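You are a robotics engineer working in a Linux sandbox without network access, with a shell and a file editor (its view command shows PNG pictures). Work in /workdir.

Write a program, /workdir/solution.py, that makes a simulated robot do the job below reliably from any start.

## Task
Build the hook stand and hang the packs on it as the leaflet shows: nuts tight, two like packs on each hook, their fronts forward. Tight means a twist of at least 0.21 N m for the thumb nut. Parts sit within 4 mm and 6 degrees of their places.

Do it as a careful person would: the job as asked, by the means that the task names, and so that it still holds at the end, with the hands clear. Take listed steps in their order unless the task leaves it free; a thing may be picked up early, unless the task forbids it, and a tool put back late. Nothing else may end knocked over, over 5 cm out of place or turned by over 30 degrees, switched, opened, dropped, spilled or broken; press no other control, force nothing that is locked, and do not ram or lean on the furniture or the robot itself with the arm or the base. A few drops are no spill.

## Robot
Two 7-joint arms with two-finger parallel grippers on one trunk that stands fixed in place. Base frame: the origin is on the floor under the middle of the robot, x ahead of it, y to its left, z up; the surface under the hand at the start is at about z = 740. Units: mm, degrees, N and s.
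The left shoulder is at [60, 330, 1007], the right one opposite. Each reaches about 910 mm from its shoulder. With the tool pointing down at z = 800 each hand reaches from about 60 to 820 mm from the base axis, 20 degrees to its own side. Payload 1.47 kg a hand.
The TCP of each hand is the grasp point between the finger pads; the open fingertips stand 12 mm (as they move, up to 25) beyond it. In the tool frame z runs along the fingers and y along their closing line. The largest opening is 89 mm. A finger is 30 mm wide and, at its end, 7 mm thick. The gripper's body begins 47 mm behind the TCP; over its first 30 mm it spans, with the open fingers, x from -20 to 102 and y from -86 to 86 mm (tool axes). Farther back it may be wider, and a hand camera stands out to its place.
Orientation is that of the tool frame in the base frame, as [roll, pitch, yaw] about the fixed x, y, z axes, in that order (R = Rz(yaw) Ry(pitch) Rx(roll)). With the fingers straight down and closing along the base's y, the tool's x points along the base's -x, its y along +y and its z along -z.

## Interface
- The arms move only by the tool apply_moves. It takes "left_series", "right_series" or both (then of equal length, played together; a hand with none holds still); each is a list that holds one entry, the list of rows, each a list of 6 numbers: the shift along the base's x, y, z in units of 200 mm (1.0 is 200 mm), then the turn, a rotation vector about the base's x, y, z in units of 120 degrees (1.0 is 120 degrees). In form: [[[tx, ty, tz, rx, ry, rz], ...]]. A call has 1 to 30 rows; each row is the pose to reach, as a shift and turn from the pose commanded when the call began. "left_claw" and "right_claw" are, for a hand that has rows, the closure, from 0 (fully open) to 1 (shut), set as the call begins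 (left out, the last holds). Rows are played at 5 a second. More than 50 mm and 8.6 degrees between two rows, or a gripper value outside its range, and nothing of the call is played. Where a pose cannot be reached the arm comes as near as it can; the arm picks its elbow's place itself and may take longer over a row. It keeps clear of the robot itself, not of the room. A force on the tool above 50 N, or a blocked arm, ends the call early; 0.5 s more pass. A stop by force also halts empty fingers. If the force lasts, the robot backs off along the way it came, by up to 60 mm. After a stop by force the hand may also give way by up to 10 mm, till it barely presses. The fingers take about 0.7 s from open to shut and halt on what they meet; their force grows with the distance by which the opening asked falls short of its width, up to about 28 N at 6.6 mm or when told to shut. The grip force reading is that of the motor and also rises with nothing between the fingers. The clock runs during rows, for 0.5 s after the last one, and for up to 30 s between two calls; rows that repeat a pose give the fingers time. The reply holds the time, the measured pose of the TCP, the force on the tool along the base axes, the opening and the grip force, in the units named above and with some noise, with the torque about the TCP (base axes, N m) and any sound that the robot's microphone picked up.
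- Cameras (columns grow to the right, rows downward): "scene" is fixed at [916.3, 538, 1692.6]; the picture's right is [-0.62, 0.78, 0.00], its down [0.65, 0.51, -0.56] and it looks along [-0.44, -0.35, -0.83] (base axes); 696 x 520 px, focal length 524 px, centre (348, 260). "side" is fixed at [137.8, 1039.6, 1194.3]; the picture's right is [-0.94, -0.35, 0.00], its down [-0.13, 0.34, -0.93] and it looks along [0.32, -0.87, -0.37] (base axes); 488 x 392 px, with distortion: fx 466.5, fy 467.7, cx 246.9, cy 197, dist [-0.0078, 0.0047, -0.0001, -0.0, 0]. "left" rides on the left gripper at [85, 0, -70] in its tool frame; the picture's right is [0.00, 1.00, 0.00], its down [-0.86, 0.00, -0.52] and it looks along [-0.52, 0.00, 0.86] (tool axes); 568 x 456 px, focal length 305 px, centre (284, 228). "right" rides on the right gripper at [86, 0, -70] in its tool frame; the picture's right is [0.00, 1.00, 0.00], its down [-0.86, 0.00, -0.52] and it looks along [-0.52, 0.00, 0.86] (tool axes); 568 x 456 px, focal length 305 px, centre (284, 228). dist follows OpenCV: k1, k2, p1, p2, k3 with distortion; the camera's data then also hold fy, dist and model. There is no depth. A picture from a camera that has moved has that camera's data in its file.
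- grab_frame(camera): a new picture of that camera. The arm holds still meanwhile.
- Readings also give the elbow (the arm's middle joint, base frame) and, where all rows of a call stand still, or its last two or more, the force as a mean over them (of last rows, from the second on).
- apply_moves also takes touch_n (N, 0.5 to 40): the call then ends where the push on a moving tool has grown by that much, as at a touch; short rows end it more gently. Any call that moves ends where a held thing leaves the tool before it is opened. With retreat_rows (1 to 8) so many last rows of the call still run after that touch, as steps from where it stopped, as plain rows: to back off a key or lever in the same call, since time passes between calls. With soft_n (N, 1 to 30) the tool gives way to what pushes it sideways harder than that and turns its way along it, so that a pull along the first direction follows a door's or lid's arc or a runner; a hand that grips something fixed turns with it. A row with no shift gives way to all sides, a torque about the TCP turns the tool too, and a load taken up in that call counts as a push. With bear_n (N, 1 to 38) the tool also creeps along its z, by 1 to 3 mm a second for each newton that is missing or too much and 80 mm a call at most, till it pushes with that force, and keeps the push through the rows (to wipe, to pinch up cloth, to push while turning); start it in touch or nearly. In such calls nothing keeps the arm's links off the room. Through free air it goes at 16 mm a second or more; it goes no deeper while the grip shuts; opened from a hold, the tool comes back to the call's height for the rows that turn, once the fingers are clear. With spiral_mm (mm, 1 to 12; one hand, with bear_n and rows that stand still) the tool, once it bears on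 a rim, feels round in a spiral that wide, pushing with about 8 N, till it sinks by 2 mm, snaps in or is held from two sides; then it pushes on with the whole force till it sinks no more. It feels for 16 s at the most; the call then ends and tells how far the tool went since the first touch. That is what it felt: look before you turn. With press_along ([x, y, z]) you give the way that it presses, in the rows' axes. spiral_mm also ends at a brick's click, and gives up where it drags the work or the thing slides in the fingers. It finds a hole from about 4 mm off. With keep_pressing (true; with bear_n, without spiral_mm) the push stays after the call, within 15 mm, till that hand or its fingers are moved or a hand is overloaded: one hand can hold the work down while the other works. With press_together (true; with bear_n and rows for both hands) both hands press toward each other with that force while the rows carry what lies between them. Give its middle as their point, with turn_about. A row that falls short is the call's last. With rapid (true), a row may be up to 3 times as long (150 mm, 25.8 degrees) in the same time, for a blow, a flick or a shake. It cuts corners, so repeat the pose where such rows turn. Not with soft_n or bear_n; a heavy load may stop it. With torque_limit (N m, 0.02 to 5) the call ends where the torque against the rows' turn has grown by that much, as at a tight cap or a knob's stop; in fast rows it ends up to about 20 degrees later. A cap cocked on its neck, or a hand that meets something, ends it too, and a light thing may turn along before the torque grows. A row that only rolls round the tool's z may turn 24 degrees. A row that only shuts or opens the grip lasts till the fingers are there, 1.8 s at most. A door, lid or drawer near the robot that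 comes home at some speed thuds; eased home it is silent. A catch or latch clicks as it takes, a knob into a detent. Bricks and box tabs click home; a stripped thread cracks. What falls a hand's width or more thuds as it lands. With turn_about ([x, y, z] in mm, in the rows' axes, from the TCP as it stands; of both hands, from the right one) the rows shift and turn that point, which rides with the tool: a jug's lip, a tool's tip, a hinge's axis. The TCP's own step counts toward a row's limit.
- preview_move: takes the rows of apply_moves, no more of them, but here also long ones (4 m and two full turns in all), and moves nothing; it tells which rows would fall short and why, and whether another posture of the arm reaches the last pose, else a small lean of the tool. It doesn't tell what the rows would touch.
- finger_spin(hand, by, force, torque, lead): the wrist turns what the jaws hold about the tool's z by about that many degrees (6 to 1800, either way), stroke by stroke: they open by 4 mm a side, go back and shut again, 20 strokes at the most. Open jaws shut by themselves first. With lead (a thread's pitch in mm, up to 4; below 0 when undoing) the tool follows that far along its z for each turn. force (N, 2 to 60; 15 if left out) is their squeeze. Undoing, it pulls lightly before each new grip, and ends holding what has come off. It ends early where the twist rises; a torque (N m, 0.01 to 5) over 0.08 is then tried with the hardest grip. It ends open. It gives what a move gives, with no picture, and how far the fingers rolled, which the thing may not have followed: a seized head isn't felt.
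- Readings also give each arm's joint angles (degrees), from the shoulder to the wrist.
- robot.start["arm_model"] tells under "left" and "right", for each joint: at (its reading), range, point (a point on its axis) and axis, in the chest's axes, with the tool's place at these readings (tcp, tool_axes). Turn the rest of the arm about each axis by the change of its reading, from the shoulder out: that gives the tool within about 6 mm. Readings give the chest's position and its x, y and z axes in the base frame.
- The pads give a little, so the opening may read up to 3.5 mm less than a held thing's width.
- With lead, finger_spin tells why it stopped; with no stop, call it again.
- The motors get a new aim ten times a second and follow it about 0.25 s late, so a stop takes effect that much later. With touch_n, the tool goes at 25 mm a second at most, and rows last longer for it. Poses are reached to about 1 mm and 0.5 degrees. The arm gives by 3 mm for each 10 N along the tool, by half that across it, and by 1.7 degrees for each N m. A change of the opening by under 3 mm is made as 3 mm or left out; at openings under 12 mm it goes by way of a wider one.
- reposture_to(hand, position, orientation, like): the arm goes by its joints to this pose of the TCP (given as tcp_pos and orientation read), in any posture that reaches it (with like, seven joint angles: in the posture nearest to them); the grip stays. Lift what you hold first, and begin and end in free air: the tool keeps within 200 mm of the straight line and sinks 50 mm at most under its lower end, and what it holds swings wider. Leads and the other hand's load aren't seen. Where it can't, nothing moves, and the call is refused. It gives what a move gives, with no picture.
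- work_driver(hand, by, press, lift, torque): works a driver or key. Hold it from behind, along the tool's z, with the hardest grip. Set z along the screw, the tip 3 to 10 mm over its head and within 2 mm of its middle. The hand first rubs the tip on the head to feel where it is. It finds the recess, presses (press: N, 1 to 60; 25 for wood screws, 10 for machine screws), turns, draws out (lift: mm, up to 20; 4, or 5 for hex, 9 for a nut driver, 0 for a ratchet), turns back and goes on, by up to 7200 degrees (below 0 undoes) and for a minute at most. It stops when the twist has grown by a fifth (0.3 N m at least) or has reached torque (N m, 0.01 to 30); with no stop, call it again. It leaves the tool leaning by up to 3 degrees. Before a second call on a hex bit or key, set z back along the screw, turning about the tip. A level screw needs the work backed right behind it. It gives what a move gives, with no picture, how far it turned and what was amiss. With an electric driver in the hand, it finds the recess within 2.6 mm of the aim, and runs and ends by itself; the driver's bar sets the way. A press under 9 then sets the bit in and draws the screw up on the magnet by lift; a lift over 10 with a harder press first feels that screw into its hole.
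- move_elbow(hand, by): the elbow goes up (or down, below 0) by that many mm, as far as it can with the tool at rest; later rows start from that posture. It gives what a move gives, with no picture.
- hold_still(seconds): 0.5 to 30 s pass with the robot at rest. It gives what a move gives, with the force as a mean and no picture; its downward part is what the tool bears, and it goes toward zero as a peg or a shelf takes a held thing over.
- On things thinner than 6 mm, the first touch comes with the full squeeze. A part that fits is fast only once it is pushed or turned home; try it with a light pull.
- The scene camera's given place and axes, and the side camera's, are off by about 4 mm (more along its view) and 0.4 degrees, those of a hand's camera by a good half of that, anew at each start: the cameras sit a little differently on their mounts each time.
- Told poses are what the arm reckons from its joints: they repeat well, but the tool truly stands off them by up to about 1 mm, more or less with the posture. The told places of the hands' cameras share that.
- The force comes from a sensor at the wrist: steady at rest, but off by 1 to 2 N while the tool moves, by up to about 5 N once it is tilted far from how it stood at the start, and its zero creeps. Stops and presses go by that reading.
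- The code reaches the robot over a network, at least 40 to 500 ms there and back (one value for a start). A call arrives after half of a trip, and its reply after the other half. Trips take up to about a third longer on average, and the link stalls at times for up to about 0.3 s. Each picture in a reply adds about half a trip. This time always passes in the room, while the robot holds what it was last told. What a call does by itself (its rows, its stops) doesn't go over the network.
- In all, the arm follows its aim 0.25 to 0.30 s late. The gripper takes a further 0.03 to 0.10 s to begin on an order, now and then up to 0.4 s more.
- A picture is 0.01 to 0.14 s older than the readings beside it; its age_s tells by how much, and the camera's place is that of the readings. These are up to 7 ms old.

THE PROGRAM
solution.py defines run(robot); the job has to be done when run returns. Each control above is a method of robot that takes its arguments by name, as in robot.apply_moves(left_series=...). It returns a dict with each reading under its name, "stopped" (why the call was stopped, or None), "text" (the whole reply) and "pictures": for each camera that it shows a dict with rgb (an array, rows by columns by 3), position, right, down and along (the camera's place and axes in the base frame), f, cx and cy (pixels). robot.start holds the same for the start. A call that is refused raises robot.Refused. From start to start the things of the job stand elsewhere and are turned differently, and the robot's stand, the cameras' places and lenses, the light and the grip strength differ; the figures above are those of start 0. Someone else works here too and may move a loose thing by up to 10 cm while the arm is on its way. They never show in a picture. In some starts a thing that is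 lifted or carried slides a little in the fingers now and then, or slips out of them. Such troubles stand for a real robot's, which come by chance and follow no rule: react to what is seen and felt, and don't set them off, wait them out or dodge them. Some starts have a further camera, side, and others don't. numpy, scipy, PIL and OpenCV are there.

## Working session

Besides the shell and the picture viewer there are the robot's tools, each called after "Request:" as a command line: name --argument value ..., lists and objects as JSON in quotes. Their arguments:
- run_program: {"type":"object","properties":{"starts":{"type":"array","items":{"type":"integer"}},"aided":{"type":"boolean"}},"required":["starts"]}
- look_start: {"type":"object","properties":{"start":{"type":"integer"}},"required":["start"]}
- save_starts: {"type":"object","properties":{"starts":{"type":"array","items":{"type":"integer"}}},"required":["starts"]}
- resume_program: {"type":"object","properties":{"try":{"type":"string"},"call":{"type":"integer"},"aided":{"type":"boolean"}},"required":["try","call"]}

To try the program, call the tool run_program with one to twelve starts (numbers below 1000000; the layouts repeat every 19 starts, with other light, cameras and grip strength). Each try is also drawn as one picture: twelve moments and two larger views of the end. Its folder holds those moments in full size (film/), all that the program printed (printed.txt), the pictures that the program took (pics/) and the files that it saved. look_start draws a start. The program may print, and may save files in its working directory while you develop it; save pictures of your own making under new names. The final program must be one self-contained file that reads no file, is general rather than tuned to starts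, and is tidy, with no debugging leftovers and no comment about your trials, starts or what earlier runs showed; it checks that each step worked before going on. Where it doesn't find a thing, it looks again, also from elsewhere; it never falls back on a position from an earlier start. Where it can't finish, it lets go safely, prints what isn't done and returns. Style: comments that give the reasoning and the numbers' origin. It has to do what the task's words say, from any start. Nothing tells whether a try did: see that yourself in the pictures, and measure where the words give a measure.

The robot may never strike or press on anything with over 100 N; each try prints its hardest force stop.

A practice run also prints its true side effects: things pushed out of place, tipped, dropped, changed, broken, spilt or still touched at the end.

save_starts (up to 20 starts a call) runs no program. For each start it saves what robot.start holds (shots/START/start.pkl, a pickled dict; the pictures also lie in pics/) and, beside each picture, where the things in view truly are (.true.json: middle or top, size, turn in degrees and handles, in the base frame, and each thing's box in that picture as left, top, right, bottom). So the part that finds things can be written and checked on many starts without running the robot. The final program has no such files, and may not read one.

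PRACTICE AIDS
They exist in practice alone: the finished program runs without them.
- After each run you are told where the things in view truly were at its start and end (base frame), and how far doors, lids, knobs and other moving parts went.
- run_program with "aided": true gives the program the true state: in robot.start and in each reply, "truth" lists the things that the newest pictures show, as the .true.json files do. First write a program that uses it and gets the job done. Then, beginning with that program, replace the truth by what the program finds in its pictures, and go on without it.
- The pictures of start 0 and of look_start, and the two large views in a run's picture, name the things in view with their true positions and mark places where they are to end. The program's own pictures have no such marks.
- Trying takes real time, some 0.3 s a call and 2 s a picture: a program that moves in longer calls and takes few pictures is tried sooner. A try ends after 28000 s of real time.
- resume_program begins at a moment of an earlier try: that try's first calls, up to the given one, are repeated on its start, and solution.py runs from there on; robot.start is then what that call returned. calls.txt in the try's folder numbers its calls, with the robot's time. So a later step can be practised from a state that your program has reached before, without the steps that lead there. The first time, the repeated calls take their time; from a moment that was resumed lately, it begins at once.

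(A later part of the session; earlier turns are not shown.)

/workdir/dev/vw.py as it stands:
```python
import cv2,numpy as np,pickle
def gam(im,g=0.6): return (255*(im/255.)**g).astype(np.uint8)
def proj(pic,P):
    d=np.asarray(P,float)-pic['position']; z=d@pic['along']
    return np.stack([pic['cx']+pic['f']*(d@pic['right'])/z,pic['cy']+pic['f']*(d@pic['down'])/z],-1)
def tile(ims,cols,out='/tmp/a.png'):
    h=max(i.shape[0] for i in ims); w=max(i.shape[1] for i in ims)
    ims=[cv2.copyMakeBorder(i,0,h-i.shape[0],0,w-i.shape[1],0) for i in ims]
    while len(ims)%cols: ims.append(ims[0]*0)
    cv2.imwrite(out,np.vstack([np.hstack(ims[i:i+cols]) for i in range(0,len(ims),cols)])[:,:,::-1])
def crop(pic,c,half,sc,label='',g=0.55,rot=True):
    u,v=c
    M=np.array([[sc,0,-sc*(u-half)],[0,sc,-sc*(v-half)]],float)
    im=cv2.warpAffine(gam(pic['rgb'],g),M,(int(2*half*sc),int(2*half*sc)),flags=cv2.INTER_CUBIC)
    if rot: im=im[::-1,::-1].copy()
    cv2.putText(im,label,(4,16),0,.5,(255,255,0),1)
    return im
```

```bash
cd /workdir; cat src/h_build.py
```

```text
# ---------------------------------------------------------------- the job

TIGHT = 0.3                      # N m; the task asks for 0.21, and the wrist's reading is not exact
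SQUEEZE = 8.0                    # asking for 6.6 mm less than a thing's width gives the full grip
PATIENCE = 12                    # setbacks at one slot before giving up


class Builder(Scout):
    def __init__(self, robot):
        super().__init__(robot)
        self.failures = []

    # ---- choosing

    def planner(self, thing, mates=()):
        """Changing arms takes time, and so does measuring again what the other arm has seen."""
        costs = {arm: 5.0 * (arm is not self.active) + 3.0 * (thing.seen_by is not arm)
                 + 2.0 * any(m.thing.seen_by is not arm for m in mates) for arm in self.arms}
        return Planner(self.world, thing, costs, self.failures)

    def parts_for(self, slot):
        return [slot.thing] if slot.thing else [t for t in self.all(slot.kind.name) if t.colour == slot.colour and not t.slot]

    def choose(self, slot):
        """The next leg toward filling a slot."""
        things = self.parts_for(slot)
        # What lies on the base goes first, while it can still be reached.
        on_base = [t for t in things if gap(t.shape, t.T, BASE, self.base.T, 5) < 5]
        for group in (on_base, [t for t in things if t not in on_base]):
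            planners = [self.planner(t, slot.mates) for t in sorted(group, key=lambda t: t.seen_by is None)]
            leg = cheapest(p.leg(p.thing.T, slot) for p in planners) or first_of(p.first_leg(slot) for p in planners)
            if leg:
                return leg
        for thing in things:
            leg = self.make_room(thing, slot) or (not thing.slot and self.planner(thing).drag())
            if leg:
                return leg
            thing.seen_by = None
        slot.misfits += 2 * bool(slot.thing)
        raise Trouble(f'no grip brings a part to the place of the {slot.name}')

    def make_room(self, thing, slot):
        """A leg that takes away a loose thing which is in the way, of the slot or of the part."""
        def free(*without):
            planner = self.planner(thing)
            planner.world = World(self.world.known(*without), self.world.table)
            return planner.possible(place)

        place = thing.T if self.planner(thing).possible(slot) else slot
        points = [slot.poses()[-1][:3, 3], thing.middle]
        near = {t: t.shape.distance(carry(inv(t.T), points[place is not slot])) for t in self.world.loose(thing)}
        near = sorted((t for t in near if near[t] < 150), key=near.get)
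        if near and free(*near):
            # One that is enough by itself comes first.
            for blocker in itertools.chain(filter(free, near), near):
                leg = self.planner(blocker).aside(points)
                if leg:
                    return leg
        return None

    # ---- handling

    def pick(self, leg):
        arm, thing, width = leg.arm, leg.thing, leg.grip.width
        self.go(arm, backed(thing.T @ leg.before @ leg.grip.G, leg.hover), leg.wide)
        # Things may have been moved while the arm was on its way.
        view = arm.look()
        if not (self.remeasure(thing, [view]) and self.watch([view], thing)):
            thing.seen_by = None
            raise Trouble(f'the {thing} or a neighbour has moved')
        if thing.shape is PACK and front_seen(thing.T, [view], self.world.bodies(thing)) < -0.7:
            thing.T = thing.T @ pose(R=turn(EZ, 180))
            raise Trouble(f'the {thing} faces the other way')
        thing.T, thing.seen_by = thing.T @ leg.before, None
        tool = thing.T @ leg.grip.G
        arm.move(backed(tool, 40), tool, pace=5, touch_n=5)
        if apart(arm.T, tool)[0] < 2.5:
            arm.grip(width - SQUEEZE)
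        if not -4.5 < arm.opening - width < 2.5:
            self.back_off(leg)
            raise Trouble(f'the fingers did not get hold of the {thing}')
        arm.load = Load(thing, inv(thing.T) @ arm.T, width)
        if thing.slot:
            thing.slot.misfits += 1
            thing.slot.thing = thing.slot = None

    def back_off(self, leg):
        arm, arm.load = leg.arm, None
        arm.grip(leg.wide)
        arm.move(backed(arm.aim, leg.hover), pace=10)
        self.claim(leg.thing)

    def lift(self, leg):
        """Takes the load from where it lies, gently; if it is held fast, it is left there."""
        arm, crossing = leg.arm, self.world.caught(leg.thing)
        if crossing:
            self.free_wire(arm, leg.thing.T, crossing)
        start = arm.aim
        if not arm.move(*[shifted(start, d) for d in leg.away], pace=8, touch_n=8):
            arm.move(start, pace=5, touch_n=8)
            self.back_off(leg)
            raise Trouble(f'the {leg.thing} does not come free')

    @staticmethod
    def free_wire(arm, T, crossing):
        """A wire that lies through the rail binds when it is lifted slowly, so it is drawn out in one short stroke.

        Where the saddle is right against the rail, the wire is first tipped, and the stroke leads away from the rail.
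        """
        if crossing[1] < -30:
            arm.play([shifted(arm.aim, 60 * EZ - 10 * T[:3, 1])] * 3, rapid=True)
        else:
            arm.move(shifted(arm.aim, 5 * EZ), shifted(turned(arm.aim, turn(T[:3, 0], 7), carry(T, crossing)), 5 * EZ), pace=4)
            arm.play([shifted(arm.aim, 35 * EZ + 22 * T[:3, 1])] * 3)

    @staticmethod
    def in_fingers(load, views):
        """The load's pose by pictures that share one pose of the tool, the share of its edges found, and whether it has moved.

        Its weight may have slid it between the pads, or swung it round them.
        """
        tool, shape = views[0].tool, close_shape(load.thing)
        taken, closing, pads = tool @ inv(load.G), tool[:3, 1], carry(tool, (0, 0, 15))
        # The pictures hardly tell a shift along the line of sight, so the load is only free to go downward.
        across = unit(np.cross(closing, 0.01 * tool[:3, 2] - EZ))
        axes = np.c_[across, closing, np.cross(across, closing)]
        best = fit(shape, taken, views, IN_FINGERS, axes=axes)
        seeds = [shifted(turned(taken, turn(closing, a), pads), down * axes[:, 2])
                 for down, a in itertools.product((0, 2.5, 5, 8, 11, 14), (0, -5, 5, -10, 10, -16, 16))]
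        other = max((fit(shape, S, views, IN_FINGERS, reaches=COARSE[3:], axes=axes) for S in seeds), key=lambda f: f[1])
        T, share = other if other[1] > best[1] + 0.1 else best
        # Smaller changes than these are within the error of this measurement.
        return T, share, norm(carry(inv(T), pads) - carry(inv(taken), pads)) > 1.4 or apart(T, taken)[1] > 2.8

    def check_grip(self, arm, view, doubt):
        """Measures how the load lies in the fingers, and tells whether it is seen there."""
        load, here = arm.load, arm.aim
        T, share, slid = self.in_fingers(load, [view])
        if slid or doubt or share < SEEN:
            # An edge behind the load can pass for one of its own, but not in a second picture from a little way off.
            arm.move(shifted(here, 15 * EZ), shifted(here, 25 * EZ + 20 * here[:3, 1]), pace=5, touch_n=5)
            second = arm.look()
            arm.move(shifted(here, 15 * EZ), here, pace=5, touch_n=5)
            second.tool = view.tool
            T, share, slid = self.in_fingers(load, [view, second])
        if slid and share > SEEN:
            load.G = inv(T) @ view.tool
            load.thing.T = arm.T @ inv(load.G)
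        return share > SEEN

    def insert(self, leg, way, attempt):
        """Feels along the way in. Tells whether the part is to be let go there; if not, the hand is back at the start."""
        arm, threading = leg.arm, leg.goal.mates and leg.thing.shape is PACK
        # A pack must not push the light stand about. Other parts are aimed 3 mm deep, which presses them home with 5 N.
        ahead = way if threading else way[:-1] + [shifted(way[-1], -3 * EZ)]
        arm.move(*ahead, pace=3.0, touch_n=2.5 + attempt if threading else 7)
        stop, short = arm.T, way[-1][:3, 3] - arm.T[:3, 3]
        if (norm(short) if threading else -short[2]) < leg.goal.slack:
            return True
        passed = sum(apart(T, way[-1])[0] > norm(short) for T in way)
        arm.move(between(stop, way[max(passed, 1) - 1], 0.3), pace=2)
        if arm.move(*way[max(passed, 1) - 1::-1], pace=4, touch_n=5):
            return False
        # What does not come back has taken hold; pulling at it would drag the stand.
        arm.move(stop, pace=3, touch_n=5)
        return True

    def place(self, leg):
        arm, goal, thing = leg.arm, leg.goal, leg.thing

        def way():
            return [P @ leg.after @ arm.load.G for P in goal.carried()]

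        for attempt in range(6):
            if apart(arm.aim, way()[0])[0] > 8 or apart(arm.aim, way()[0])[1] > 4:
                self.go(arm, way()[0])
            view = arm.look()
            if not self.check_grip(arm, view, attempt > 1) and goal.mates:
                raise Trouble(f'the {thing} is not seen in the fingers as it was taken')
            if self.world.hand_room(leg.grip.width, line(way(), 15), [thing]) < 0.3 or arm.joints.solve(way()[-1], 2) is None:
                raise Trouble(f'the {thing} has slid too far in the fingers')
            if not all([self.remeasure(m.thing, [view]) for m in goal.mates]):
                self.check_stand(arm, goal)
            elif apart(arm.aim, way()[0])[0] < 8:
                # If the aim was not good enough, the next tries go a little round it.
                side = 0.6 * attempt * turn(EZ, 137 * attempt) @ EX if attempt > 1 else 0 * EX
                if self.insert(leg, [shifted(T, side) for T in way()], attempt):
                    return
        raise Trouble(f'the {thing} does not go in')

    def check_stand(self, arm, slot):
        """The stand may have shifted."""
        for thing in dict.fromkeys([self.base] + [m.thing for m in slot.mates]):
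            self.examine(arm, thing)

    def let_go(self, leg):
        arm, thing = leg.arm, leg.thing
        # The bent arm would spring forward as the fingers open, so the push is eased first.
        if apart(arm.aim, arm.T)[0] > 1.5:
            arm.move(between(arm.T, arm.aim, 0.25))
        for hook in leg.goal.mates if thing.shape is PACK else ():
            hook.thing.T = sagged(hook.thing.T)
        arm.load, thing.T = None, leg.goal.poses()[-1]
        if leg.goal.mates:
            thing.slot, thing.placed, leg.goal.thing = leg.goal, False, thing
        if thing.shape is NUT and leg.goal.mates:
            self.tighten(arm, leg.goal)
        else:
            arm.grip(leg.release)
        arm.move(backed(arm.aim, 15), pace=5)
        arm.move(backed(arm.aim, HOVER - 15), pace=20)

    def tighten(self, arm, slot):
        """Runs the nut down its M6 stud (1 mm a turn); one call gets about two and a half of the six turns done."""
        seat = slot.poses()[-1][2, 3]
        for _ in range(6):
            arm.call('finger_spin', by=1800, lead=1.0, torque=TIGHT)
            slot.fast = 'torque asked for' in arm.stopped
            if slot.fast:
                return
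            # The fingers ride up on the nut. At this height their tips are on its rim and clear of the bar's ribs.
            arm.move(shifted(arm.aim, (seat + 34 - arm.aim[2, 3]) * EZ), pace=2, touch_n=5)

    def transfer(self, leg):
        arm, thing, start = leg.arm, leg.thing, leg.thing.T
        nudge = thing.slot is leg.goal and thing.shape in (PACK, NUT) and apart(start, leg.goal.poses()[-1])[1] < 60
        self.failures += [(arm, P @ S @ leg.grip.G) for P, S in ((start, leg.before), (leg.goal.poses()[-1], leg.after))]
        self.pick(leg)
        if nudge and thing.shape is NUT:
            # A nut that may be on the thread is never pulled; it is only set on it and turned further.
            arm.move(shifted(arm.aim, leg.goal.poses()[-1][:3, 3] - thing.T[:3, 3]), pace=2.5, touch_n=6)
        elif nudge:
            # A pack that is on its hook already is only lifted off the wire and moved along it.
            arm.move(shifted(arm.aim, (HOLE_R - WIRE_R) * EZ), leg.goal.carried()[-1] @ arm.load.G, pace=2.5, touch_n=6)
        else:
            self.lift(leg)
            self.place(leg)
        del self.failures[-2:]
        self.let_go(leg)
        self.examine(arm, thing)

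    def drag(self, leg):
        """Presses on the thing with about 5 N, and slides it along; the pads hold better than the table does."""
        arm, thing, tool = leg.arm, leg.thing, leg.thing.T @ leg.grip.G
        over, thing.seen_by = shifted(tool, 12 * EZ), None
        self.failures.append((arm, tool))
        self.go(arm, backed(over, leg.hover), 0)
        if arm.move(over, pace=5, touch_n=5) and not arm.move(shifted(tool, -8 * EZ), pace=1, touch_n=3):
            # A nut tips on its narrow foot if it is pressed hard or drawn fast.
            press, pace = (0.8, 2) if thing.shape is NUT else (1.6, 4)
            start = shifted(arm.T, -press * EZ)
            arm.move(start)
            arm.move(shifted(start, leg.away[0]), pace=pace, touch_n=10)
            thing.T = shifted(thing.T, (arm.T - start)[:3, 3] * (1, 1, 0))
        over = shifted(arm.aim, 10 * EZ)
        arm.move(over, backed(over, HOVER), pace=5, touch_n=8)
        self.examine(arm, thing)

    def lay_down(self, arm):
        """Puts the load on a free spot; where there is none, it is lowered till it touches."""
        thing = arm.load.thing
        leg = self.planner(thing).lay_down(arm)
        if leg:
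            self.go(arm, leg.goal.poses()[0] @ leg.after @ arm.load.G)
        arm.move(shifted(arm.aim, (TABLE - 20 - lowest(thing.shape, thing.T)) * EZ), pace=3, touch_n=4)
        arm.load, thing.seen_by = None, None
        arm.grip(arm.opening + 14)
        arm.move(backed(arm.aim, HOVER), pace=10)

    # ---- the whole

    def look_round(self, offset):
        views = self.survey(offset)
        if not self.base:
            self.find_base(views)
        if self.base:
            self.take_stock(views, 300 if offset else 0)

    def prepare(self):
        """Finds the things. After two surveys the work begins even if a part is missing; it is sought again when it is due."""
        self.wake()
        for offset in (0, 30, 60):
            self.attempt(lambda: self.look_round(offset))
            if self.all('easel') and (offset or not any(self.missing(*item) for item in STOCK)):
                self.slots = leaflet_steps(self.base)
                return
        raise Trouble('the base or the leaflet is not to be found')

    def advance(self, slot):
        """One step toward filling a slot: a measurement, or a move of one thing."""
        things = self.parts_for(slot)
        if not things:
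            self.look_round(15 + 15 * (slot.troubles % 4))
            raise Trouble(f'there was no part for the {slot.name}')
        # What seems to lie oddly, or has given trouble, gets a close look before any plan is made.
        for thing in things:
            if thing.seen_by is None and (slot.troubles or thing.slot or tilt_of(thing.T) > 20):
                arm = self.viewer(thing)
                return self.examine(arm, thing) if arm else self.lose(thing)
        leg = self.choose(slot)
        for thing in [m.thing for m in leg.goal.mates] + [leg.thing]:
            if thing.seen_by is not leg.arm:
                then = backed(thing.T @ leg.before @ leg.grip.G, leg.hover) if thing is leg.thing else None
                return self.examine(leg.arm, thing, then)
        return self.transfer(leg) if leg.grip.width else self.drag(leg)

    def tidy_up(self):
        """After a setback: empties the hand, and finds what is lost."""
        for arm in self.arms:
            if arm.load:
                self.lay_down(arm)
        while self.lost:
            self.search(self.lost[0])

    def attempt(self, step):
        """Runs a step. Tells whether it went without trouble."""
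        try:
            self.tidy_up()
            step()
            return True
        except Dropped as trouble:
            print(f'Setback: {trouble}.')
            self.lose(trouble.thing)
        except Trouble as trouble:
            print(f'Setback: {trouble}.')
        return False

    def review(self):
        """Looks at the whole stand once more; a later part may have disturbed an earlier one."""
        arm = self.active
        views = self.look_at(arm, self.all('bar')[0], (260, 320), 4)
        # A part that is gone frees the one under it, so the last come first.
        for thing in [slot.thing for slot in self.slots[::-1] if slot.thing]:
            T, share = fit(close_shape(thing), thing.T, views, SEATED, self.world.bodies(thing), COARSE[2:])
            off, twist = thing.kind.differ(T, thing.T)
            if share < SEEN or off > 2.5 or twist > 4:
                self.examine(arm, thing)

    def open_slots(self):
        return [s for s in self.slots if not (s.thing and s.thing.placed)]

    def build(self):
        for _ in range(3):
            while self.open_slots():
                slot = self.open_slots()[0]
                slot.steps += 1
                slot.troubles += not self.attempt(lambda: self.advance(slot))
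                if slot.troubles > PATIENCE or slot.steps > 6 * PATIENCE:
                    raise Trouble(f'the {slot.name} cannot be put in place')
            if self.attempt(self.review) and not self.open_slots():
                return


def run(robot):
    builder = Builder(robot)
    try:
        builder.prepare()
        builder.build()
    except Trouble as trouble:
        print(f'Stopped: {trouble}.')
    builder.lost = []
    for _ in range(3):
        if builder.attempt(builder.park):
            break
    undone = [s.name for s in builder.slots if s in builder.open_slots() or not s.within()] if builder.slots else ['everything']
    print('Not done: ' + ', '.join(undone) + '.' if undone else 'The stand is built and all packs hang on it.')
```

```bash
cd /workdir; cat src/g_scout.py
```

```text
# ---------------------------------------------------------------- getting about, and keeping track of the things

# x, y and spin of the left hand, high over its half of the table; the right one mirrors them.
# The camera looks along the spin, so each place is seen from several sides.
SURVEY = ((330, 170, 0), (560, 170, 10), (650, 350, 80), (400, 370, 90), (670, 370, 180),
          (450, 420, 180), (400, 470, 270), (680, 370, 270), (620, 100, 270), (400, 100, 270))
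SURVEY_Z = 1050                  # the easel's top is at 1015
CLOSE, WIDE = (190, 240, 300), (300, 360)
FOUND = 0.22                     # a true match has a quality over 0.3, a false one under 0.2
SEEN = 0.35                      # the share of a shape's edges is over 0.5 where it is, and under 0.3 where not
SEATED = (3, 3, 2, 2, 2, 4)      # how a part may sit off its slot
SETTLED = (1, 1, 1, 0.1, 0.1, 0.4)


def close_shape(thing):
    return NEAR_HOOK if thing.shape is HOOK else thing.shape


class Scout:
    """Moves one arm at a time, while the other is parked, and keeps the world true to the pictures."""

    def __init__(self, robot):
        self.arms = [Arm(robot, 'left'), Arm(robot, 'right')]
        self.world, self.active, self.lost, self.base, self.slots = World(), None, [], None, []

    def wake(self):
        """Brings both arms from any posture into the one that the routes are planned for."""
        for arm in self.arms:
            arm.move(shifted(arm.aim, (min(0, 500 - arm.aim[0, 3]), 0, max(0, 1080 - arm.aim[2, 3]))), pace=45)
        waiting = [arm for arm in self.arms if not arm.reposture(arm.parking)]
        if not all(arm.reposture(arm.parking) for arm in waiting):
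            raise Trouble('an arm cannot leave its first posture')

    def park(self):
        if self.active:
            self.go(self.active, self.active.parking, OPEN)
            self.active = None

    def go(self, arm, goal, opening=None):
        if arm is not self.active:
            self.park()
            self.active = arm
        if arm.joints.solve(goal, 4) is None:
            raise Trouble(f'the {arm.name} arm does not reach there')
        # The fingers are set before the way is planned, or else at its end.
        if opening is not None and self.world.swing_room(arm.opening, opening, arm.aim) > 6:
            arm.open_to(opening)
        for attempt in range(3):
            rows = Router(self.world, arm, goal).rows()
            if rows and arm.follow(rows):
                break
            if rows and arm.stopped:
                self.recoil(arm)
                raise Trouble(f'the {arm.name} arm met something on its way')
            if attempt == 2 or (attempt == 1 and not rows):
                raise Trouble(f'the {arm.name} arm finds no way')
            if attempt == 1 or not rows:
                self.unwind(arm)
        if opening is not None:
            arm.open_to(opening)

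    def recoil(self, arm):
        """After a bump nothing is sure to be where it was seen, so the hand leaves upward and all is measured anew."""
        for thing in self.world.things:
            thing.seen_by = None
        arm.move(shifted(arm.aim, max(SURVEY_Z - arm.aim[2, 3], 0) * EZ), pace=5, touch_n=6)

    def unwind(self, arm):
        """Rises into free air and takes the usual posture again. A wrist that has flipped over may only get up leaning."""
        radius, bearing, _, roll, *lean = arm.joints.polar(arm.aim, arm.q)
        usual = arm.joints.unpolar(np.r_[450, bearing, 1120, np.clip(roll, -130, 130), 0, 0])
        others = [arm.joints.unpolar(np.r_[r, bearing, 1120, roll, tilt])
                  for tilt, r in itertools.product(((0, -30), lean, (0, -55), (30, -30), (-30, -30)), (radius, 450))]
        goals = (T for T in [usual] + others if arm.joints.solve(T, 0) is not None)
        rows = first_of(Router(self.world, arm, T).rows() for T in goals)
        if rows:
            arm.follow(line([arm.aim, *rows], 25, 4.3))
        if self.world.clearance(arm, arm.aim, arm.opening)[1] > 150:
            arm.reposture(usual)

    def look_at(self, arm, thing, distances=CLOSE, count=2, then=None, earlier=()):
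        views = list(earlier)
        for i in range(count):
            T = self.world.lookout(arm, thing, distances, views, then if i == count - 1 else None)
            if T is None:
                raise Trouble(f'the {arm.name} arm cannot look at the {thing}')
            self.go(arm, T, None if arm.load else OPEN)
            views.append(arm.look())
        return views

    # ---- finding

    def survey(self, offset=0):
        """Pictures of the whole table. A later survey takes them from other places."""
        views = []
        for arm in sorted(self.arms, key=lambda a: a is not self.active):
            for x, y, spin in SURVEY:
                T = pose((x - offset, arm.side * (y + offset), SURVEY_Z), tool_axes(arm.side * (spin - offset / 2)))
                if arm.joints.solve(T, 6) is not None:
                    self.go(arm, T, OPEN)
                    views.append(arm.look())
            if arm.camera.table is None:
                arm.camera.table = table_colour([v for v in views if v.camera is arm.camera])
        if self.world.table is None:
            self.world.table = table_outline(views)
        return views

    def all(self, name):
        return [t for t in self.world.things if t.kind.name == name]

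    def missing(self, name, colour):
        return STOCK[name, colour] - sum(t.colour == colour for t in self.all(name))

    def on_table(self, point, colour):
        """A pack may lie with its light end over the edge. The edge itself looks like a dark or grey thing."""
        return self.world.table.distance(point) < (25 if colour in COLOURS else -6)

    def in_the_open(self, point):
        return all(t.shape.distance(carry(inv(t.T), point)) > 0 for t in self.world.things if t.shape in (EASEL, PACK))

    def by_the_stand(self, point):
        return BASE.distance(carry(inv(self.base.T), point)) < 60

    @staticmethod
    def calibrated(arm, base, views):
        """Fits an arm's camera, and the base, to those of the pictures that show the base. Tells whether they agree."""
        views = [v for v in views if v.camera is arm.camera and len(v.edge_points(BASE, base.T)) > 80]
        T, share = calibrate(arm.camera, views, base.T) if len(views) > 2 else (None, 0)
        if share > 0.55:
            base.T = T
        else:
            arm.camera.mount = MOUNT
        return share > 0.55

    def find_base(self, views):
        """The base comes first: its edges tell how the cameras sit on the hands, and only then do the pictures agree."""
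        for _, base in find(['base'], 'green', views, self.world, lambda p: self.on_table(p, 'green')):
            if all(self.calibrated(arm, base, views) for arm in self.arms):
                self.base = base
                self.world.things.append(base)
                return

    def waiting(self, kind, colour):
        """The first empty slot for such a part, if its mates are there."""
        slots = [s for s in self.slots if s.kind is kind and s.colour == colour and not s.thing]
        return [s for s in slots[:1] if all(m.thing for m in s.mates)]

    def claim(self, thing):
        """A part that is on the way into its slot, upright, counts as being in it."""
        for slot in self.waiting(thing.kind, thing.colour):
            off = min(thing.kind.differ(thing.T, P)[0] for P in line(slot.poses(), 3))
            if not thing.slot and tilt_of(thing.T) < 30 and off < 12:
                thing.slot, thing.placed, slot.thing = slot, False, thing

    def candidates(self, name, colour, views, floor, anyhow):
        """(quality, thing) for whatever may be such a thing. A part may have fallen into its slot; posts come in holders."""
        seeds = [P for slot in self.waiting(KINDS[name], colour) for P in line(slot.poses(), 12) if not floor]
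        if name == 'post':
            seeds += [t.T @ pose((x, 0, BOARD_TOP)) for t in self.all('board') for x in (-HOLDER_X, HOLDER_X)]
            return [] if floor else find_posts(views, self.world, seeds)
        where = self.by_the_stand if floor else lambda p: self.on_table(p, colour) and self.in_the_open(p)
        # Hooks and nuts have one colour, so each dark place is tried as both.
        return find(['hook', 'nut'] if colour == 'dark' else [name], colour, views, self.world, where, floor, anyhow, seeds)

    def take_stock(self, views, anyhow=0):
        """Seeks whatever is missing in these pictures: on the ground, and then, once there is one, on the stand."""
        things = self.world.things
        floors = [0] + [ON_STAND for bar in self.all('bar') if bar.slot]
        for floor, (name, colour) in itertools.product(floors, STOCK):
            for quality, thing in self.candidates(name, colour, views, floor, anyhow) if self.missing(name, colour) else ():
                new = all(norm(t.middle - thing.middle) > 16 for t in things if t.kind.loose)
                if quality > FOUND and new and self.on_table(thing.middle, colour) and self.missing(thing.kind.name, colour):
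                    if name == 'base':
                        self.shift_stand(thing.T)
                    things.append(self.base if name == 'base' else thing)
                    self.claim(thing)
                if not self.missing(name, colour):
                    break
        self.lost = [t for t in self.lost if self.missing(t.kind.name, t.colour)]

    def lose(self, thing):
        print(f'The {thing} is not where it was.')
        self.world.things.remove(thing)
        self.lost.append(thing)
        if thing.slot and thing.kind.loose:
            thing.slot.thing = None

    def shift_stand(self, T):
        """What is built on the base has gone along with it."""
        for part in self.world.known(self.base):
            if part.slot:
                part.T, part.seen_by = T @ inv(self.base.T) @ part.T, None
        self.base.T = T

    def search(self, thing):
        """Looks round where a lost thing was last, or where it would fall: twice from nearby, then over the whole table."""
        if thing.kind.loose:
            thing.T = shifted(thing.T, (TABLE + 40 - thing.middle[2]) * EZ)
        views = []
        for distances in (WIDE, CLOSE[1:]):
            arm = self.viewer(thing, distances)
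            if arm is None:
                break
            views = self.look_at(arm, thing, distances, 3, earlier=views)
            self.watch(views)
            self.take_stock(views, 300)
            if thing not in self.lost:
                return
        self.take_stock(self.survey(30), 300)
        self.lost = [t for t in self.lost if t is not thing]

    def viewer(self, thing, distances=CLOSE):
        """An arm that can look at the thing, or None: the one at work, unless the thing is far over on the other's side."""
        arms = sorted(self.arms, key=lambda arm: (arm.side * thing.middle[1] < -150, arm is not self.active))
        return first_of(arm for arm in arms if self.world.lookout(arm, thing, distances, []) is not None)

    def watch(self, views, *without):
        """Checks the loose things that the pictures show well. Tells whether they all are where they were."""
        gone = []
        for thing in self.world.loose(*without):
            others, P = self.world.bodies(thing), carry(thing.T, thing.shape.hull[::20])
            good = [v for v in views if norm(v.origin - thing.middle) < 330 and v.sees(P, others, 15).mean() > 0.7]
            if good and fit(thing.shape, thing.T, good, SEATED, others, COARSE[2:])[1] < 0.7 * SEEN:
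                gone.append(thing)
        for thing in gone:
            self.lose(thing)
        return not gone

    # ---- measuring

    def locate(self, thing, views):
        """Finds a thing that is on the table in close pictures, however it has been turned."""
        known = self.world.known(thing)
        # The base's edges are enough to know it by, and its label may be hidden.
        T, quality = settle(thing.kind, thing.T, views, known, COARSE) if thing is self.base else (None, 0)
        if thing.shape is POST:
            T, quality = next(((t.T, q) for q, t in find_posts(views, self.world, [thing.T], thing) if q > FOUND), (None, 0))
        elif quality < 0.6:
            maps = [evidence(v, thing.colour, known, self.world.table) for v in views]
            floor = floor_of(thing.kind, thing.T)
            for anyhow in (0, 300) if thing.kind.loose else (0,):
                T, quality = match(thing.kind, thing.colour, thing.middle[:2], views, maps, known, floor, anyhow, [thing.T])
                if quality > 1.8 * FOUND:
                    break
        if quality < FOUND:
            self.lose(thing)
            raise Trouble(f'the {thing} has to be sought')
        if thing is self.base and max(apart(T, thing.T)) > 2:
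            self.shift_stand(T)
        thing.T = faced(T, views, self.world.bodies(thing)) if thing.shape is PACK else T

    def examine(self, arm, thing, then=None):
        """Measures a thing from close by with the arm that is to work on it."""
        distances, slot = (240, 300) if thing.shape in (BASE, BAR) else CLOSE, thing.slot
        views = self.look_at(arm, thing, distances, then=then)
        if not (slot and thing.kind.loose):
            self.locate(thing, views)
        elif not (self.judge(slot, views) and thing.placed):
            # A bad verdict is checked from other sides. The whole stand may have been shifted, too.
            self.examine(arm, self.base)
            views = self.look_at(arm, thing, distances, earlier=views)
            if not (self.judge(slot, views) or slot.pinned):
                self.lose(thing)
                raise Trouble(f'the {slot.name} is not to be seen in its place')
        thing.seen_by = arm
        self.watch(views, thing)

    def remeasure(self, thing, views):
        """Corrects a part that has been measured before. Tells whether nothing speaks against its being there."""
        shape, others = close_shape(thing), self.world.bodies(thing)
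        if sum(len(v.edge_points(shape, thing.T, others)) for v in views) < 30:
            return True
        T, share = fit(shape, thing.T, views, SETTLED if thing.slot else (2, 2, 0.3, 0.3, 0.3, 2), others, COARSE[2:])
        there = share > SEEN and thing.kind.differ(T, thing.T)[0] < 3.5
        thing.T = T if there else thing.T
        return there

    def judge(self, slot, views):
        """Measures the part in a slot, and decides whether it sits as it should. Tells whether it is seen at all."""
        thing = slot.thing
        for mate in slot.mates:
            self.remeasure(mate.thing, views)
        want, others = slot.poses()[-1], self.world.bodies(thing)
        T, share = fit(close_shape(thing), thing.T, views, SEATED, others, COARSE[2:])
        if share < 1.6 * SEEN:
            # It may be turned, and anywhere on its way in that its like does not take up.
            way = [want] + ([] if slot.pinned else line(slot.poses()[::-1], 5))
            fits = [fit(close_shape(thing), P @ pose(R=turn(EZ, a)), views, SEATED, others)
                    for P in way for a in (0, -12, 12, -28, 28)]
            likes = [t.T for t in self.world.known(thing) if t.kind is thing.kind]
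            fits = [f for f in fits if f[1] > share + 0.1 and all(thing.kind.differ(f[0], S)[0] > 16 for S in likes)]
            T, share = max(fits, key=lambda f: f[1], default=(T, share))
        if share < SEEN:
            return False
        # The front of a pack can only be told while no other one shades it.
        if thing.shape is PACK and not slot.pinned:
            T = faced(T, views, others)
        thing.T = min((T @ S for S in thing.kind.alike), key=lambda S: apart(S, want)[1])
        # Some of the tolerance is left for the measuring, till setting the part anew has not helped.
        # A part that others hold in stays as it is.
        share = 2.5 if slot.misfits >= 4 else 1 if slot.misfits >= 2 else 0.85 if thing.placed else 0.75
        thing.placed = slot.pinned or (slot.fast and slot.within(share))
        print('The {} sits {:.1f} mm and {:.1f} degrees off its place.'.format(slot.name, *slot.error()))
        return True
```

```bash
cd /workdir; cat src/e_arm.py
```

```text
# ---------------------------------------------------------------- the arms

class Trouble(Exception):
    """A step did not go as planned."""


def split(R):
    """A tool orientation as a lean from straight down (a rotation vector) and a spin about the vertical."""
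    lean = unit(np.cross(-EZ, R[:, 2])) * angle(-EZ, R[:, 2])
    return lean, heading((from_rotvec(-lean) @ R @ DOWN)[:, 0])


def tool_axes(spin, lean=(0, 0, 0)):
    return from_rotvec(lean) @ turn(EZ, spin) @ DOWN


def backed(T, distance):
    """The tool drawn back along its fingers."""
    return shifted(T, -distance * T[:3, 2])


class Kinematics:
    """The arm's joints, from the model that the robot gives."""

    WRIST = 247.0                # from the TCP back to the wrist's height, by that model

    def __init__(self, model, chest, side):
        self.side = side
        self.at = np.array(model['at'], float)
        self.low, self.high = np.array(model['range'], float).T
        self.points = carry(chest, model['point'])
        self.axes = unit(model['axis']) @ chest[:3, :3].T
        self.cross = np.array([np.cross(np.eye(3), a) for a in self.axes])
        self.tool = chest @ pose(model['tcp'], Rotation.from_matrix(np.transpose(model['tool_axes'])).as_matrix())
        self.shoulder = self.points[0]
        # The first joint reads 0 when the arm points straight ahead; it may count either way round.
        self.sense = np.sign(self.axes[0][2])

    def forward(self, q):
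        """The tool's pose, and each joint's place and axis."""
        a = np.radians(q - self.at)[:, None, None]
        turns = np.eye(3) + np.sin(a) * self.cross + (1 - np.cos(a)) * (self.cross @ self.cross)
        R, p, points, axes = np.eye(3), np.zeros(3), [], []
        for Q, point, axis in zip(turns, self.points, self.axes):
            points.append(R @ point + p)
            axes.append(R @ axis)
            R = R @ Q
            p = points[-1] - R @ point
        return pose(p, R) @ self.tool, np.array(points), np.array(axes)

    def converge(self, T, q):
        """Joint angles near q that reach T with the elbow as upright as may be, or None."""
        q = np.array(q, float)
        for _ in range(30):
            now, points, axes = self.forward(q)
            error = np.r_[(T[:3, 3] - now[:3, 3]) / 300, np.radians(rotvec(T[:3, :3] @ now[:3, :3].T))]
            if norm(error) < 3e-3:
                return q
            J = np.c_[np.cross(axes, now[:3, 3] - points) / 300, axes].T
            J[:, 2] *= 0.2
            step = J.T @ np.linalg.solve(J @ J.T + (1e-4 + 0.02 * norm(error)) * np.eye(6), error)
            step[2] *= 0.2
            q += np.degrees(step) * min(1.0, 0.5 / np.abs(step).max())
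            q[3] = max(q[3], 30.0)
        return None

    def solve(self, T, margin=10.0):
        """An elbow-up posture for the pose, off the joints' ends, the trunk and the other arm's side; or None."""
        wrist = backed(T, self.WRIST)[:3, 3]
        if not 190 + margin < norm(wrist - self.shoulder) < 745 - 2 * margin:
            return None
        from_robot = min(norm(wrist[:2] - xy) for xy in (0, self.shoulder[:2] * (1, -1)))
        if from_robot < 210 + 2 * margin or self.side * T[1, 3] < 2 * margin - 300:
            return None
        a = heading(wrist - self.shoulder)
        # The last joint is at its end when the camera's side of the hand faces the shoulder.
        first = self.sense * a, 10, 0, 110, 0, 60, self.sense * wrap(a - split(T[:3, :3])[1] - 180)
        q = self.converge(T, first)
        if q is not None:
            q[[4, 6]] = wrap(q[[4, 6]])
        if q is None or q[3] < 30 + margin or np.any(q < self.low + margin) or np.any(q > self.high - margin):
            return None
        return q

    def polar(self, T, q=None):
        """A pose as radius, bearing, height, roll and lean about the shoulder. Even steps in these suit the joints."""
        lean, spin = split(T[:3, :3])
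        d = T[:3, 3] - self.shoulder
        a, last = heading(d), 0 if q is None else self.sense * q[6]
        return np.r_[norm(d[:2]), a, T[2, 3], last + wrap(a - spin - 180 - last), (turn(EZ, -a) @ lean)[:2]]

    def unpolar(self, u):
        R = turn(EZ, u[1])
        return pose(self.shoulder * (1, 1, 0) + R @ (u[0], 0, u[2]), R @ tool_axes(-180 - u[3], (u[4], u[5], 0)))

    @staticmethod
    def rows_between(u, v):
        """How many rows the way takes, a little under the 50 mm and 8.6 degrees that one may have."""
        d = v - u
        mm = norm([d[0], np.radians(d[1]) * max(u[0], v[0]), d[2]])
        return max(mm / 46, np.hypot(d[1] - d[3], norm(d[4:]) + abs(np.radians(d[1])) * max(norm(u[4:]), norm(v[4:]))) / 7.6)


class Load:
    """What a hand holds: G is the tool's pose in the thing's frame."""

    def __init__(self, thing, G, width):
        self.thing, self.G, self.width = thing, G, width


class Dropped(Trouble):
    def __init__(self, thing):
        super().__init__(f'the {thing} slipped out of the fingers')
        self.thing = thing


class Arm:
    def __init__(self, robot, name):
        self.robot, self.name = robot, name
        self.side = 1 if name == 'left' else -1
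        start = robot.start
        chest = pose(start['chest position'], np.transpose(start['chest axes']))
        self.joints = Kinematics(start['arm_model'][name], chest, self.side)
        self.camera, self.load = Camera(), None
        # Beside its shoulder and above everything, the hand is out of the other one's way.
        self.parking = pose((300, 560 * self.side, 1080), tool_axes(100 * self.side))
        self.read(start)
        self.aim, self.arrivals = self.T.copy(), 0

    def read(self, reply):
        n = self.name
        self.T = pose(reply[n + '_tcp_pos'], Rotation.from_euler('xyz', reply[n + '_orientation'], degrees=True).as_matrix())
        self.q = np.array(reply[n + '_joint angles'], float)
        self.opening, self.stopped = reply[n + '_opening'], reply['stopped'] or ''
        if self.load:
            self.load.thing.T = self.T @ inv(self.load.G)

    def ask(self, tool, **arguments):
        try:
            return getattr(self.robot, tool)(**arguments)
        except self.robot.Refused as refusal:
            raise Trouble(f'the robot refused {tool} ({refusal})') from refusal

    def call(self, tool, **arguments):
        """Any tool that moves this arm by itself."""
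        self.read(self.ask(tool, hand=self.name, **arguments))
        self.aim, self.arrivals = self.T.copy(), 0

    def series(self, poses):
        """The poses as rows, in their units of 200 mm and 120 degrees; the turns count on past half a turn."""
        rows, last = [], np.zeros(3)
        for T in poses:
            v = rotvec(T[:3, :3] @ self.aim[:3, :3].T)
            last = min(v, v - 360 * unit(v), key=lambda w: norm(w - last))
            rows.append(np.r_[(T[:3, 3] - self.aim[:3, 3]) / 200, last / 120].tolist())
        return {self.name + '_series': [rows]}

    def gets_through(self, poses):
        picked = np.linspace(len(poses) - 1, 0, min(len(poses), 30)).round().astype(int)[::-1]
        try:
            return 'every row is in reach' in self.ask('preview_move', **self.series([poses[i] for i in picked]))['text']
        except Trouble:
            return False

    def play(self, poses, opening=None, **options):
        """One call of apply_moves through these poses. Tells whether the last one was reached."""
        if opening is not None:
            options[self.name + '_claw'] = float(np.clip(1 - opening / OPEN, 0, 1))
        self.read(self.ask('apply_moves', **self.series(poses), **options))
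        distance, twist = apart(self.T, poses[-1])
        arrived = not self.stopped and distance < 5 and twist < 3
        # Rows count from the commanded pose, which is not told. After a stop it is near the measured one,
        # and from then on the mean of the readings in free air gives it.
        if not arrived or 'bear_n' in options:
            self.aim, self.arrivals = self.T.copy(), 0
        elif 'touch_n' in options or opening is not None:
            self.aim = poses[-1]
        else:
            self.arrivals += 1
            self.aim = between(poses[-1], self.T, max(1 / self.arrivals, 0.25))
        # The pads give by 3.5 mm at the most, so a narrower grip is empty.
        if self.load and ('left the tool' in self.stopped or self.opening < max(self.load.width - 5.5, 0.6)):
            thing, self.load = self.load.thing, None
            raise Dropped(thing)
        return arrived

    def follow(self, poses, **options):
        """Plays any number of rows, and one more for the arm to catch up."""
        poses = poses + poses[-1:]
        while poses:
            # Rows are turns from the call's first pose, so a call must stay short of half a turn.
            n = next((i for i, T in enumerate(poses[:30]) if apart(T, self.aim)[1] > 160), 30)
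            if not self.play(poses[:n], **options):
                return False
            poses = poses[n:]
        return True

    def move(self, *targets, pace=20.0, **options):
        """Goes straight to each target in turn, pace mm a row."""
        return self.follow(line([self.aim, *targets], pace), **options)

    def grip(self, opening):
        self.play([self.aim] * 2, opening)

    def open_to(self, opening):
        if abs(opening - self.opening) > 1.5:
            self.grip(opening)

    def reposture(self, T):
        q = self.joints.solve(T, 0)
        try:
            self.call('reposture_to', position=T[:3, 3].tolist(), **({} if q is None else {'like': q.tolist()}),
                      orientation=Rotation.from_matrix(T[:3, :3]).as_euler('xyz', degrees=True).tolist())
        except Trouble:
            return False
        return apart(self.T, T)[0] < 5

    def look(self):
        picture = self.ask('grab_frame', camera=self.name)['pictures'][self.name]
        return View(self.camera, picture, self.T[:3, 3], self.opening)
```

```bash
cd /workdir; ls runs | tail -14; d=$(ls -d runs/030_*390*); ls $d; grep -n "" $d/log.txt | tail -70 | cut -c1-220; cat dev/replay.py; cat dev/calls.py; cat dev/film.py
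```

```text
029_start321
029_start322
030_start321
030_start381
030_start382
030_start389
030_start390
030_start391
030_start392
030_start393
030_start394
030_start395
030_start396
030_start397
calls.txt
film
film.png
log.txt
pics
printed.txt
rec.pkl
solution.py
1:[130s c82 p24] left post [605. 300. 748.] -> left post cost 0.1 tilts 0 0 G [  0.   0. 123.] cpu 69
2:[168s c104 p28] The left post sits 0.4 mm and 0.2 degrees off its place.
3:[179s c110 p30] left post [605. 231. 748.] -> right post cost 7.0 tilts 23 23 G [  0.  -5. 122.] cpu 81
4:[231s c133 p34] The right post sits 0.6 mm and 0.9 degrees off its place.
5:[238s c139 p36] left bar [364. -75. 740.] -> crossbar cost 1.9 tilts 0 0 G [ 0.  0. 28.] cpu 84
6:[273s c161 p40] The crossbar sits 0.5 mm and 0.8 degrees off its place.
7:[281s c167 p42] left nut [579. 166. 748.] -> left nut cost 1.6 tilts 0 0 G [ 0.  0. 29.] cpu 87
8:[308s c179 p44]    stop: apply_moves stopped in row 11 (left hand): the force on the tool changed by as much as was asked; the 
9:[456s c184 p44]    stop: finger_spin the twist at the wrist rose to the torque asked for
10:[465s c193 p46] The left nut sits 1.6 mm and 0.5 degrees off its place.
11:[473s c199 p48] left nut [403. 405. 741.] -> spot cost 2.4 tilts 3 0 G [ 0.  0. 29.] cpu 92
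12:[496s c210 p50]    stop: apply_moves stopped in row 13 (left hand): the force on the tool changed by as much as was asked; the 
13:[522s c228 p54] The right post sits 0.4 mm and 1.2 degrees off its place.
14:[530s c234 p56] right nut [361.  11. 741.] -> right nut cost 2.8 tilts 3 0 G [ 0.  0. 29.] cpu 96
15:[559s c246 p58]    stop: apply_moves stopped in row 10 (right hand): the force on the tool changed by as much as was asked; the
16:[710s c251 p58]    stop: finger_spin the twist at the wrist rose to the torque asked for
17:[719s c260 p60] The right nut sits 1.3 mm and 0.9 degrees off its place.
18:[728s c266 p62] The crossbar sits 1.3 mm and 0.5 degrees off its place.
19:[737s c272 p64] right hook [422. 245. 748.] -> hook 1 cost 2.7 tilts 0 0 G [ 0.  0. 37.] cpu 105
20:[777s c295 p68] The hook 1 sits 0.2 mm and 0.6 degrees off its place.
21:[792s c303 p70] The crossbar sits 0.9 mm and 0.3 degrees off its place.
22:[802s c309 p72] left hook [705. 181. 740.] -> hook 2 cost 2.6 tilts 0 0 G [ 0.  0. 37.] cpu 113
23:[839s c331 p76] The hook 2 sits 0.5 mm and 0.8 degrees off its place.
24:[848s c337 p78] left hook [528. 395. 740.] -> hook 3 cost 3.4 tilts 0 0 G [ 0.  0. 37.] cpu 119
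25:[888s c360 p82] The hook 3 sits 0.5 mm and 0.7 degrees off its place.
26:[908s c368 p84] right hook [612. -91. 741.] -> spot cost 9.6 tilts 14 15 G [ 0. -3. 38.] cpu 132
27:[917s c372 p85] Setback: the hook or a neighbour has moved.
28:[923s c379 p87] The hook is not where it was.
29:[923s c379 p87] Setback: the hook has to be sought.
30:[958s c400 p94] The crossbar sits 1.4 mm and 0.4 degrees off its place.
31:[958s c400 p94] right hook [611.   1. 740.] -> hook 4 cost 25.7 tilts 45 45 G [-16.   0.  37.] cpu 147
32:[972s c405 p95]    stop: apply_moves stopped in row 27 (right hand): the arm was blocked (forearm on something outside); the co
33:[976s c407 p95] Setback: the fingers did not get hold of the hook.
34:[986s c414 p97] right hook [611.   1. 740.] -> hook 4 cost 40.3 tilts 45 45 G [-16.   0.  37.] cpu 150
35:[1003s c420 p98]    stop: apply_moves stopped in row 27 (right hand): the arm was blocked (forearm on something outside); the co
36:[1008s c422 p98] Setback: the fingers did not get hold of the hook.
37:[1017s c429 p100] right hook [611.   1. 740.] -> hook 4 cost 55.5 tilts 45 45 G [-16.   0.  37.] cpu 154
38:[1036s c435 p101]    stop: apply_moves stopped in row 28 (right hand): the arm was blocked (forearm on something outside); the co
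39:[1041s c437 p101] Setback: the fingers did not get hold of the hook.
40:[1050s c444 p103] right hook [611.   1. 740.] -> hook 4 cost 70.7 tilts 45 45 G [-16.   0.  37.] cpu 158
41:[1073s c452 p104] Setback: the fingers did not get hold of the hook.
42:[1083s c459 p106] right hook [611.   1. 740.] -> hook 4 cost 85.8 tilts 45 45 G [-16.   0.  37.] cpu 161
43:[1105s c467 p107] Setback: the fingers did not get hold of the hook.
44:[1115s c474 p109] right hook [613.   2. 740.] -> hook 4 cost 98.3 tilts 45 45 G [-16.   0.  37.] cpu 165
45:[1138s c482 p110] Setback: the fingers did not get hold of the hook.
46:[1149s c489 p112] right hook [613.   3. 740.] -> hook 4 cost 113.1 tilts 45 45 G [-16.   0.  37.] cpu 171
47:[1172s c496 p113] Setback: the fingers did not get hold of the hook.
48:[1172s c496 p113] Stopped: the hook 4 cannot be put in place.
49:[1179s c499 p113] Not done: hook 4, back pink pack, back yellow pack, back blue pack, back purple pack, front pink pack, front yellow pack, front blue pack, front purple pack.
50:[1179s c499 p113] end cpu 171
"""replay a recorded try offline: B,R=replay('012_start3',call) stops before that call and returns the Builder; own=True uses the try's own code"""
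import os; os.environ['OMP_NUM_THREADS']=os.environ['OPENBLAS_NUM_THREADS']='1'
import sys,pickle,glob,types,json; sys.path.insert(0,'/workdir/dev')
import numpy as np, cv2
from vw import gam,tile
class Halt(BaseException): pass
class Refused(Exception): pass
class Replay:
    Refused=Refused
    def __init__(s,name,until=10**9):
        s.dir=f'/workdir/runs/{name}'; d=pickle.load(open(s.dir+'/rec.pkl','rb')); s.start,s.log=d['start'],d['log']; s.i=0; s.until=until; s.p=0; s.warned=False
        s.files=sorted((f for f in glob.glob(s.dir+'/pics/*.png') if not os.path.basename(f).startswith('000')),key=lambda f:int(os.path.basename(f).split('_')[0]))
    def __getattr__(s,name):
        def f(**k):
            if s.i>=min(s.until,len(s.log)): raise Halt
            n,a,r=s.log[s.i]; s.i+=1
            if n!=name: print('diverged at',s.i,n,name); raise Halt
            if isinstance(r,str): raise Refused(r)
            r=dict(r); r['pictures']={c:dict(p) for c,p in r['pictures'].items()}
            for c,p in r['pictures'].items(): p['rgb']=cv2.imread(s.files[s.p])[...,::-1].copy(); s.p+=1
            return r
        return f
def module(name):
    whole=open(f'/workdir/runs/{name}/solution.py').read(); src=whole.split('# ==== development wrapper')[0]
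    if '# ==== stress' in whole: src+=whole[whole.index('# ==== stress'):]
    m=types.ModuleType('old'); exec(compile(src,f'/workdir/runs/{name}/solution.py','exec'),m.__dict__); return m
def replay(name,until,m=None):
    m=m or module(name); R=Replay(name,until); B=m.Builder(R); B.views=[]
    look=m.Arm.look
    def keep(self): v=look(self); B.views.append(v); return v
    m.Arm.look=keep
    try: B.prepare(); B.build()
    except Halt: pass
    except m.Trouble as t: print('Trouble',t)
    m.Arm.look=look
    return B,m
def views(name,L,mounts=None):
    """all the try's pictures as Views of the library L, with the tool readings of the moment"""
    R=Replay(name); cams={n:L.Camera() for n in ('left','right')}; last=R.start; vs=[]; p=0
    for i,(n,a,r) in enumerate(R.log):
        if isinstance(r,str): continue
        if 'left_tcp_pos' in r: last=r
        for c,pic in r['pictures'].items():
            pic=dict(pic,rgb=cv2.imread(R.files[p])[...,::-1].copy()); p+=1
            v=L.View(cams[c],pic,np.array(last[c+'_tcp_pos']),last[c+'_opening']); v.name,v.call,v.truth=c,i+1,r.get('truth'); vs.append(v)
    return vs,cams,R
"""calls.py try from to: the recorded calls"""
import sys; sys.path.insert(0,'/workdir/dev')
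from replay import *
R=Replay(sys.argv[1]); np.set_printoptions(suppress=True,linewidth=200); p=0
for i,(n,a,r) in enumerate(R.log,1):
    if not isinstance(r,str): p+=len(r['pictures'])
    if int(sys.argv[2])<=i<=int(sys.argv[3]):
        if isinstance(r,str): print(i,n,r); continue
        if n=='preview_move': print(i,'preview',r['text'][:150]) if 'every' not in r['text'] else 0; continue
        if n=='grab_frame': print(i,'pic',p-1); continue
        h=a.get('hand') or ('left' if 'left_series' in a else 'right'); rows=a.get(h+'_series',[[]])[0]
        o={k:(round(89*(1-v),1) if 'claw' in k else v) for k,v in a.items() if 'series' not in k and k not in('hand','like','position','orientation')}
        print(i,n[:6],len(rows),np.round(np.array(rows[-1][:3])*200,1) if rows else '',o,'tcp',np.round(r[h+'_tcp_pos'],1),'F',np.round(r[h+'_wrist_force'],1),'open',r[h+'_opening'],'g',r[h+'_grasp_force'],(r['stopped'] or '')[:int(sys.argv[4]) if len(sys.argv)>4 else 60],r.get('sound','') or '')
import sys,glob,cv2,numpy as np
sys.path.insert(0,'/workdir/dev')
from vw import *
ims=[]
for a in sys.argv[1:]:
    name,k=a.split(':'); fs=sorted(glob.glob(f'/workdir/runs/{name}/'+('film/*.png' if k[0]=='f' else 'pics/*.png')))
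    if k[0]=='f': f=fs[int(k[1:])]
    else:
        from replay import Replay
        f=Replay(name).files[int(k)]
    print(f); im=gam(cv2.imread(f)[...,::-1],.7); cv2.putText(im,a,(4,16),0,.5,(255,255,0),1); ims.append(im)
tile(ims,min(len(ims),3) if len(ims)!=4 else 2)
```

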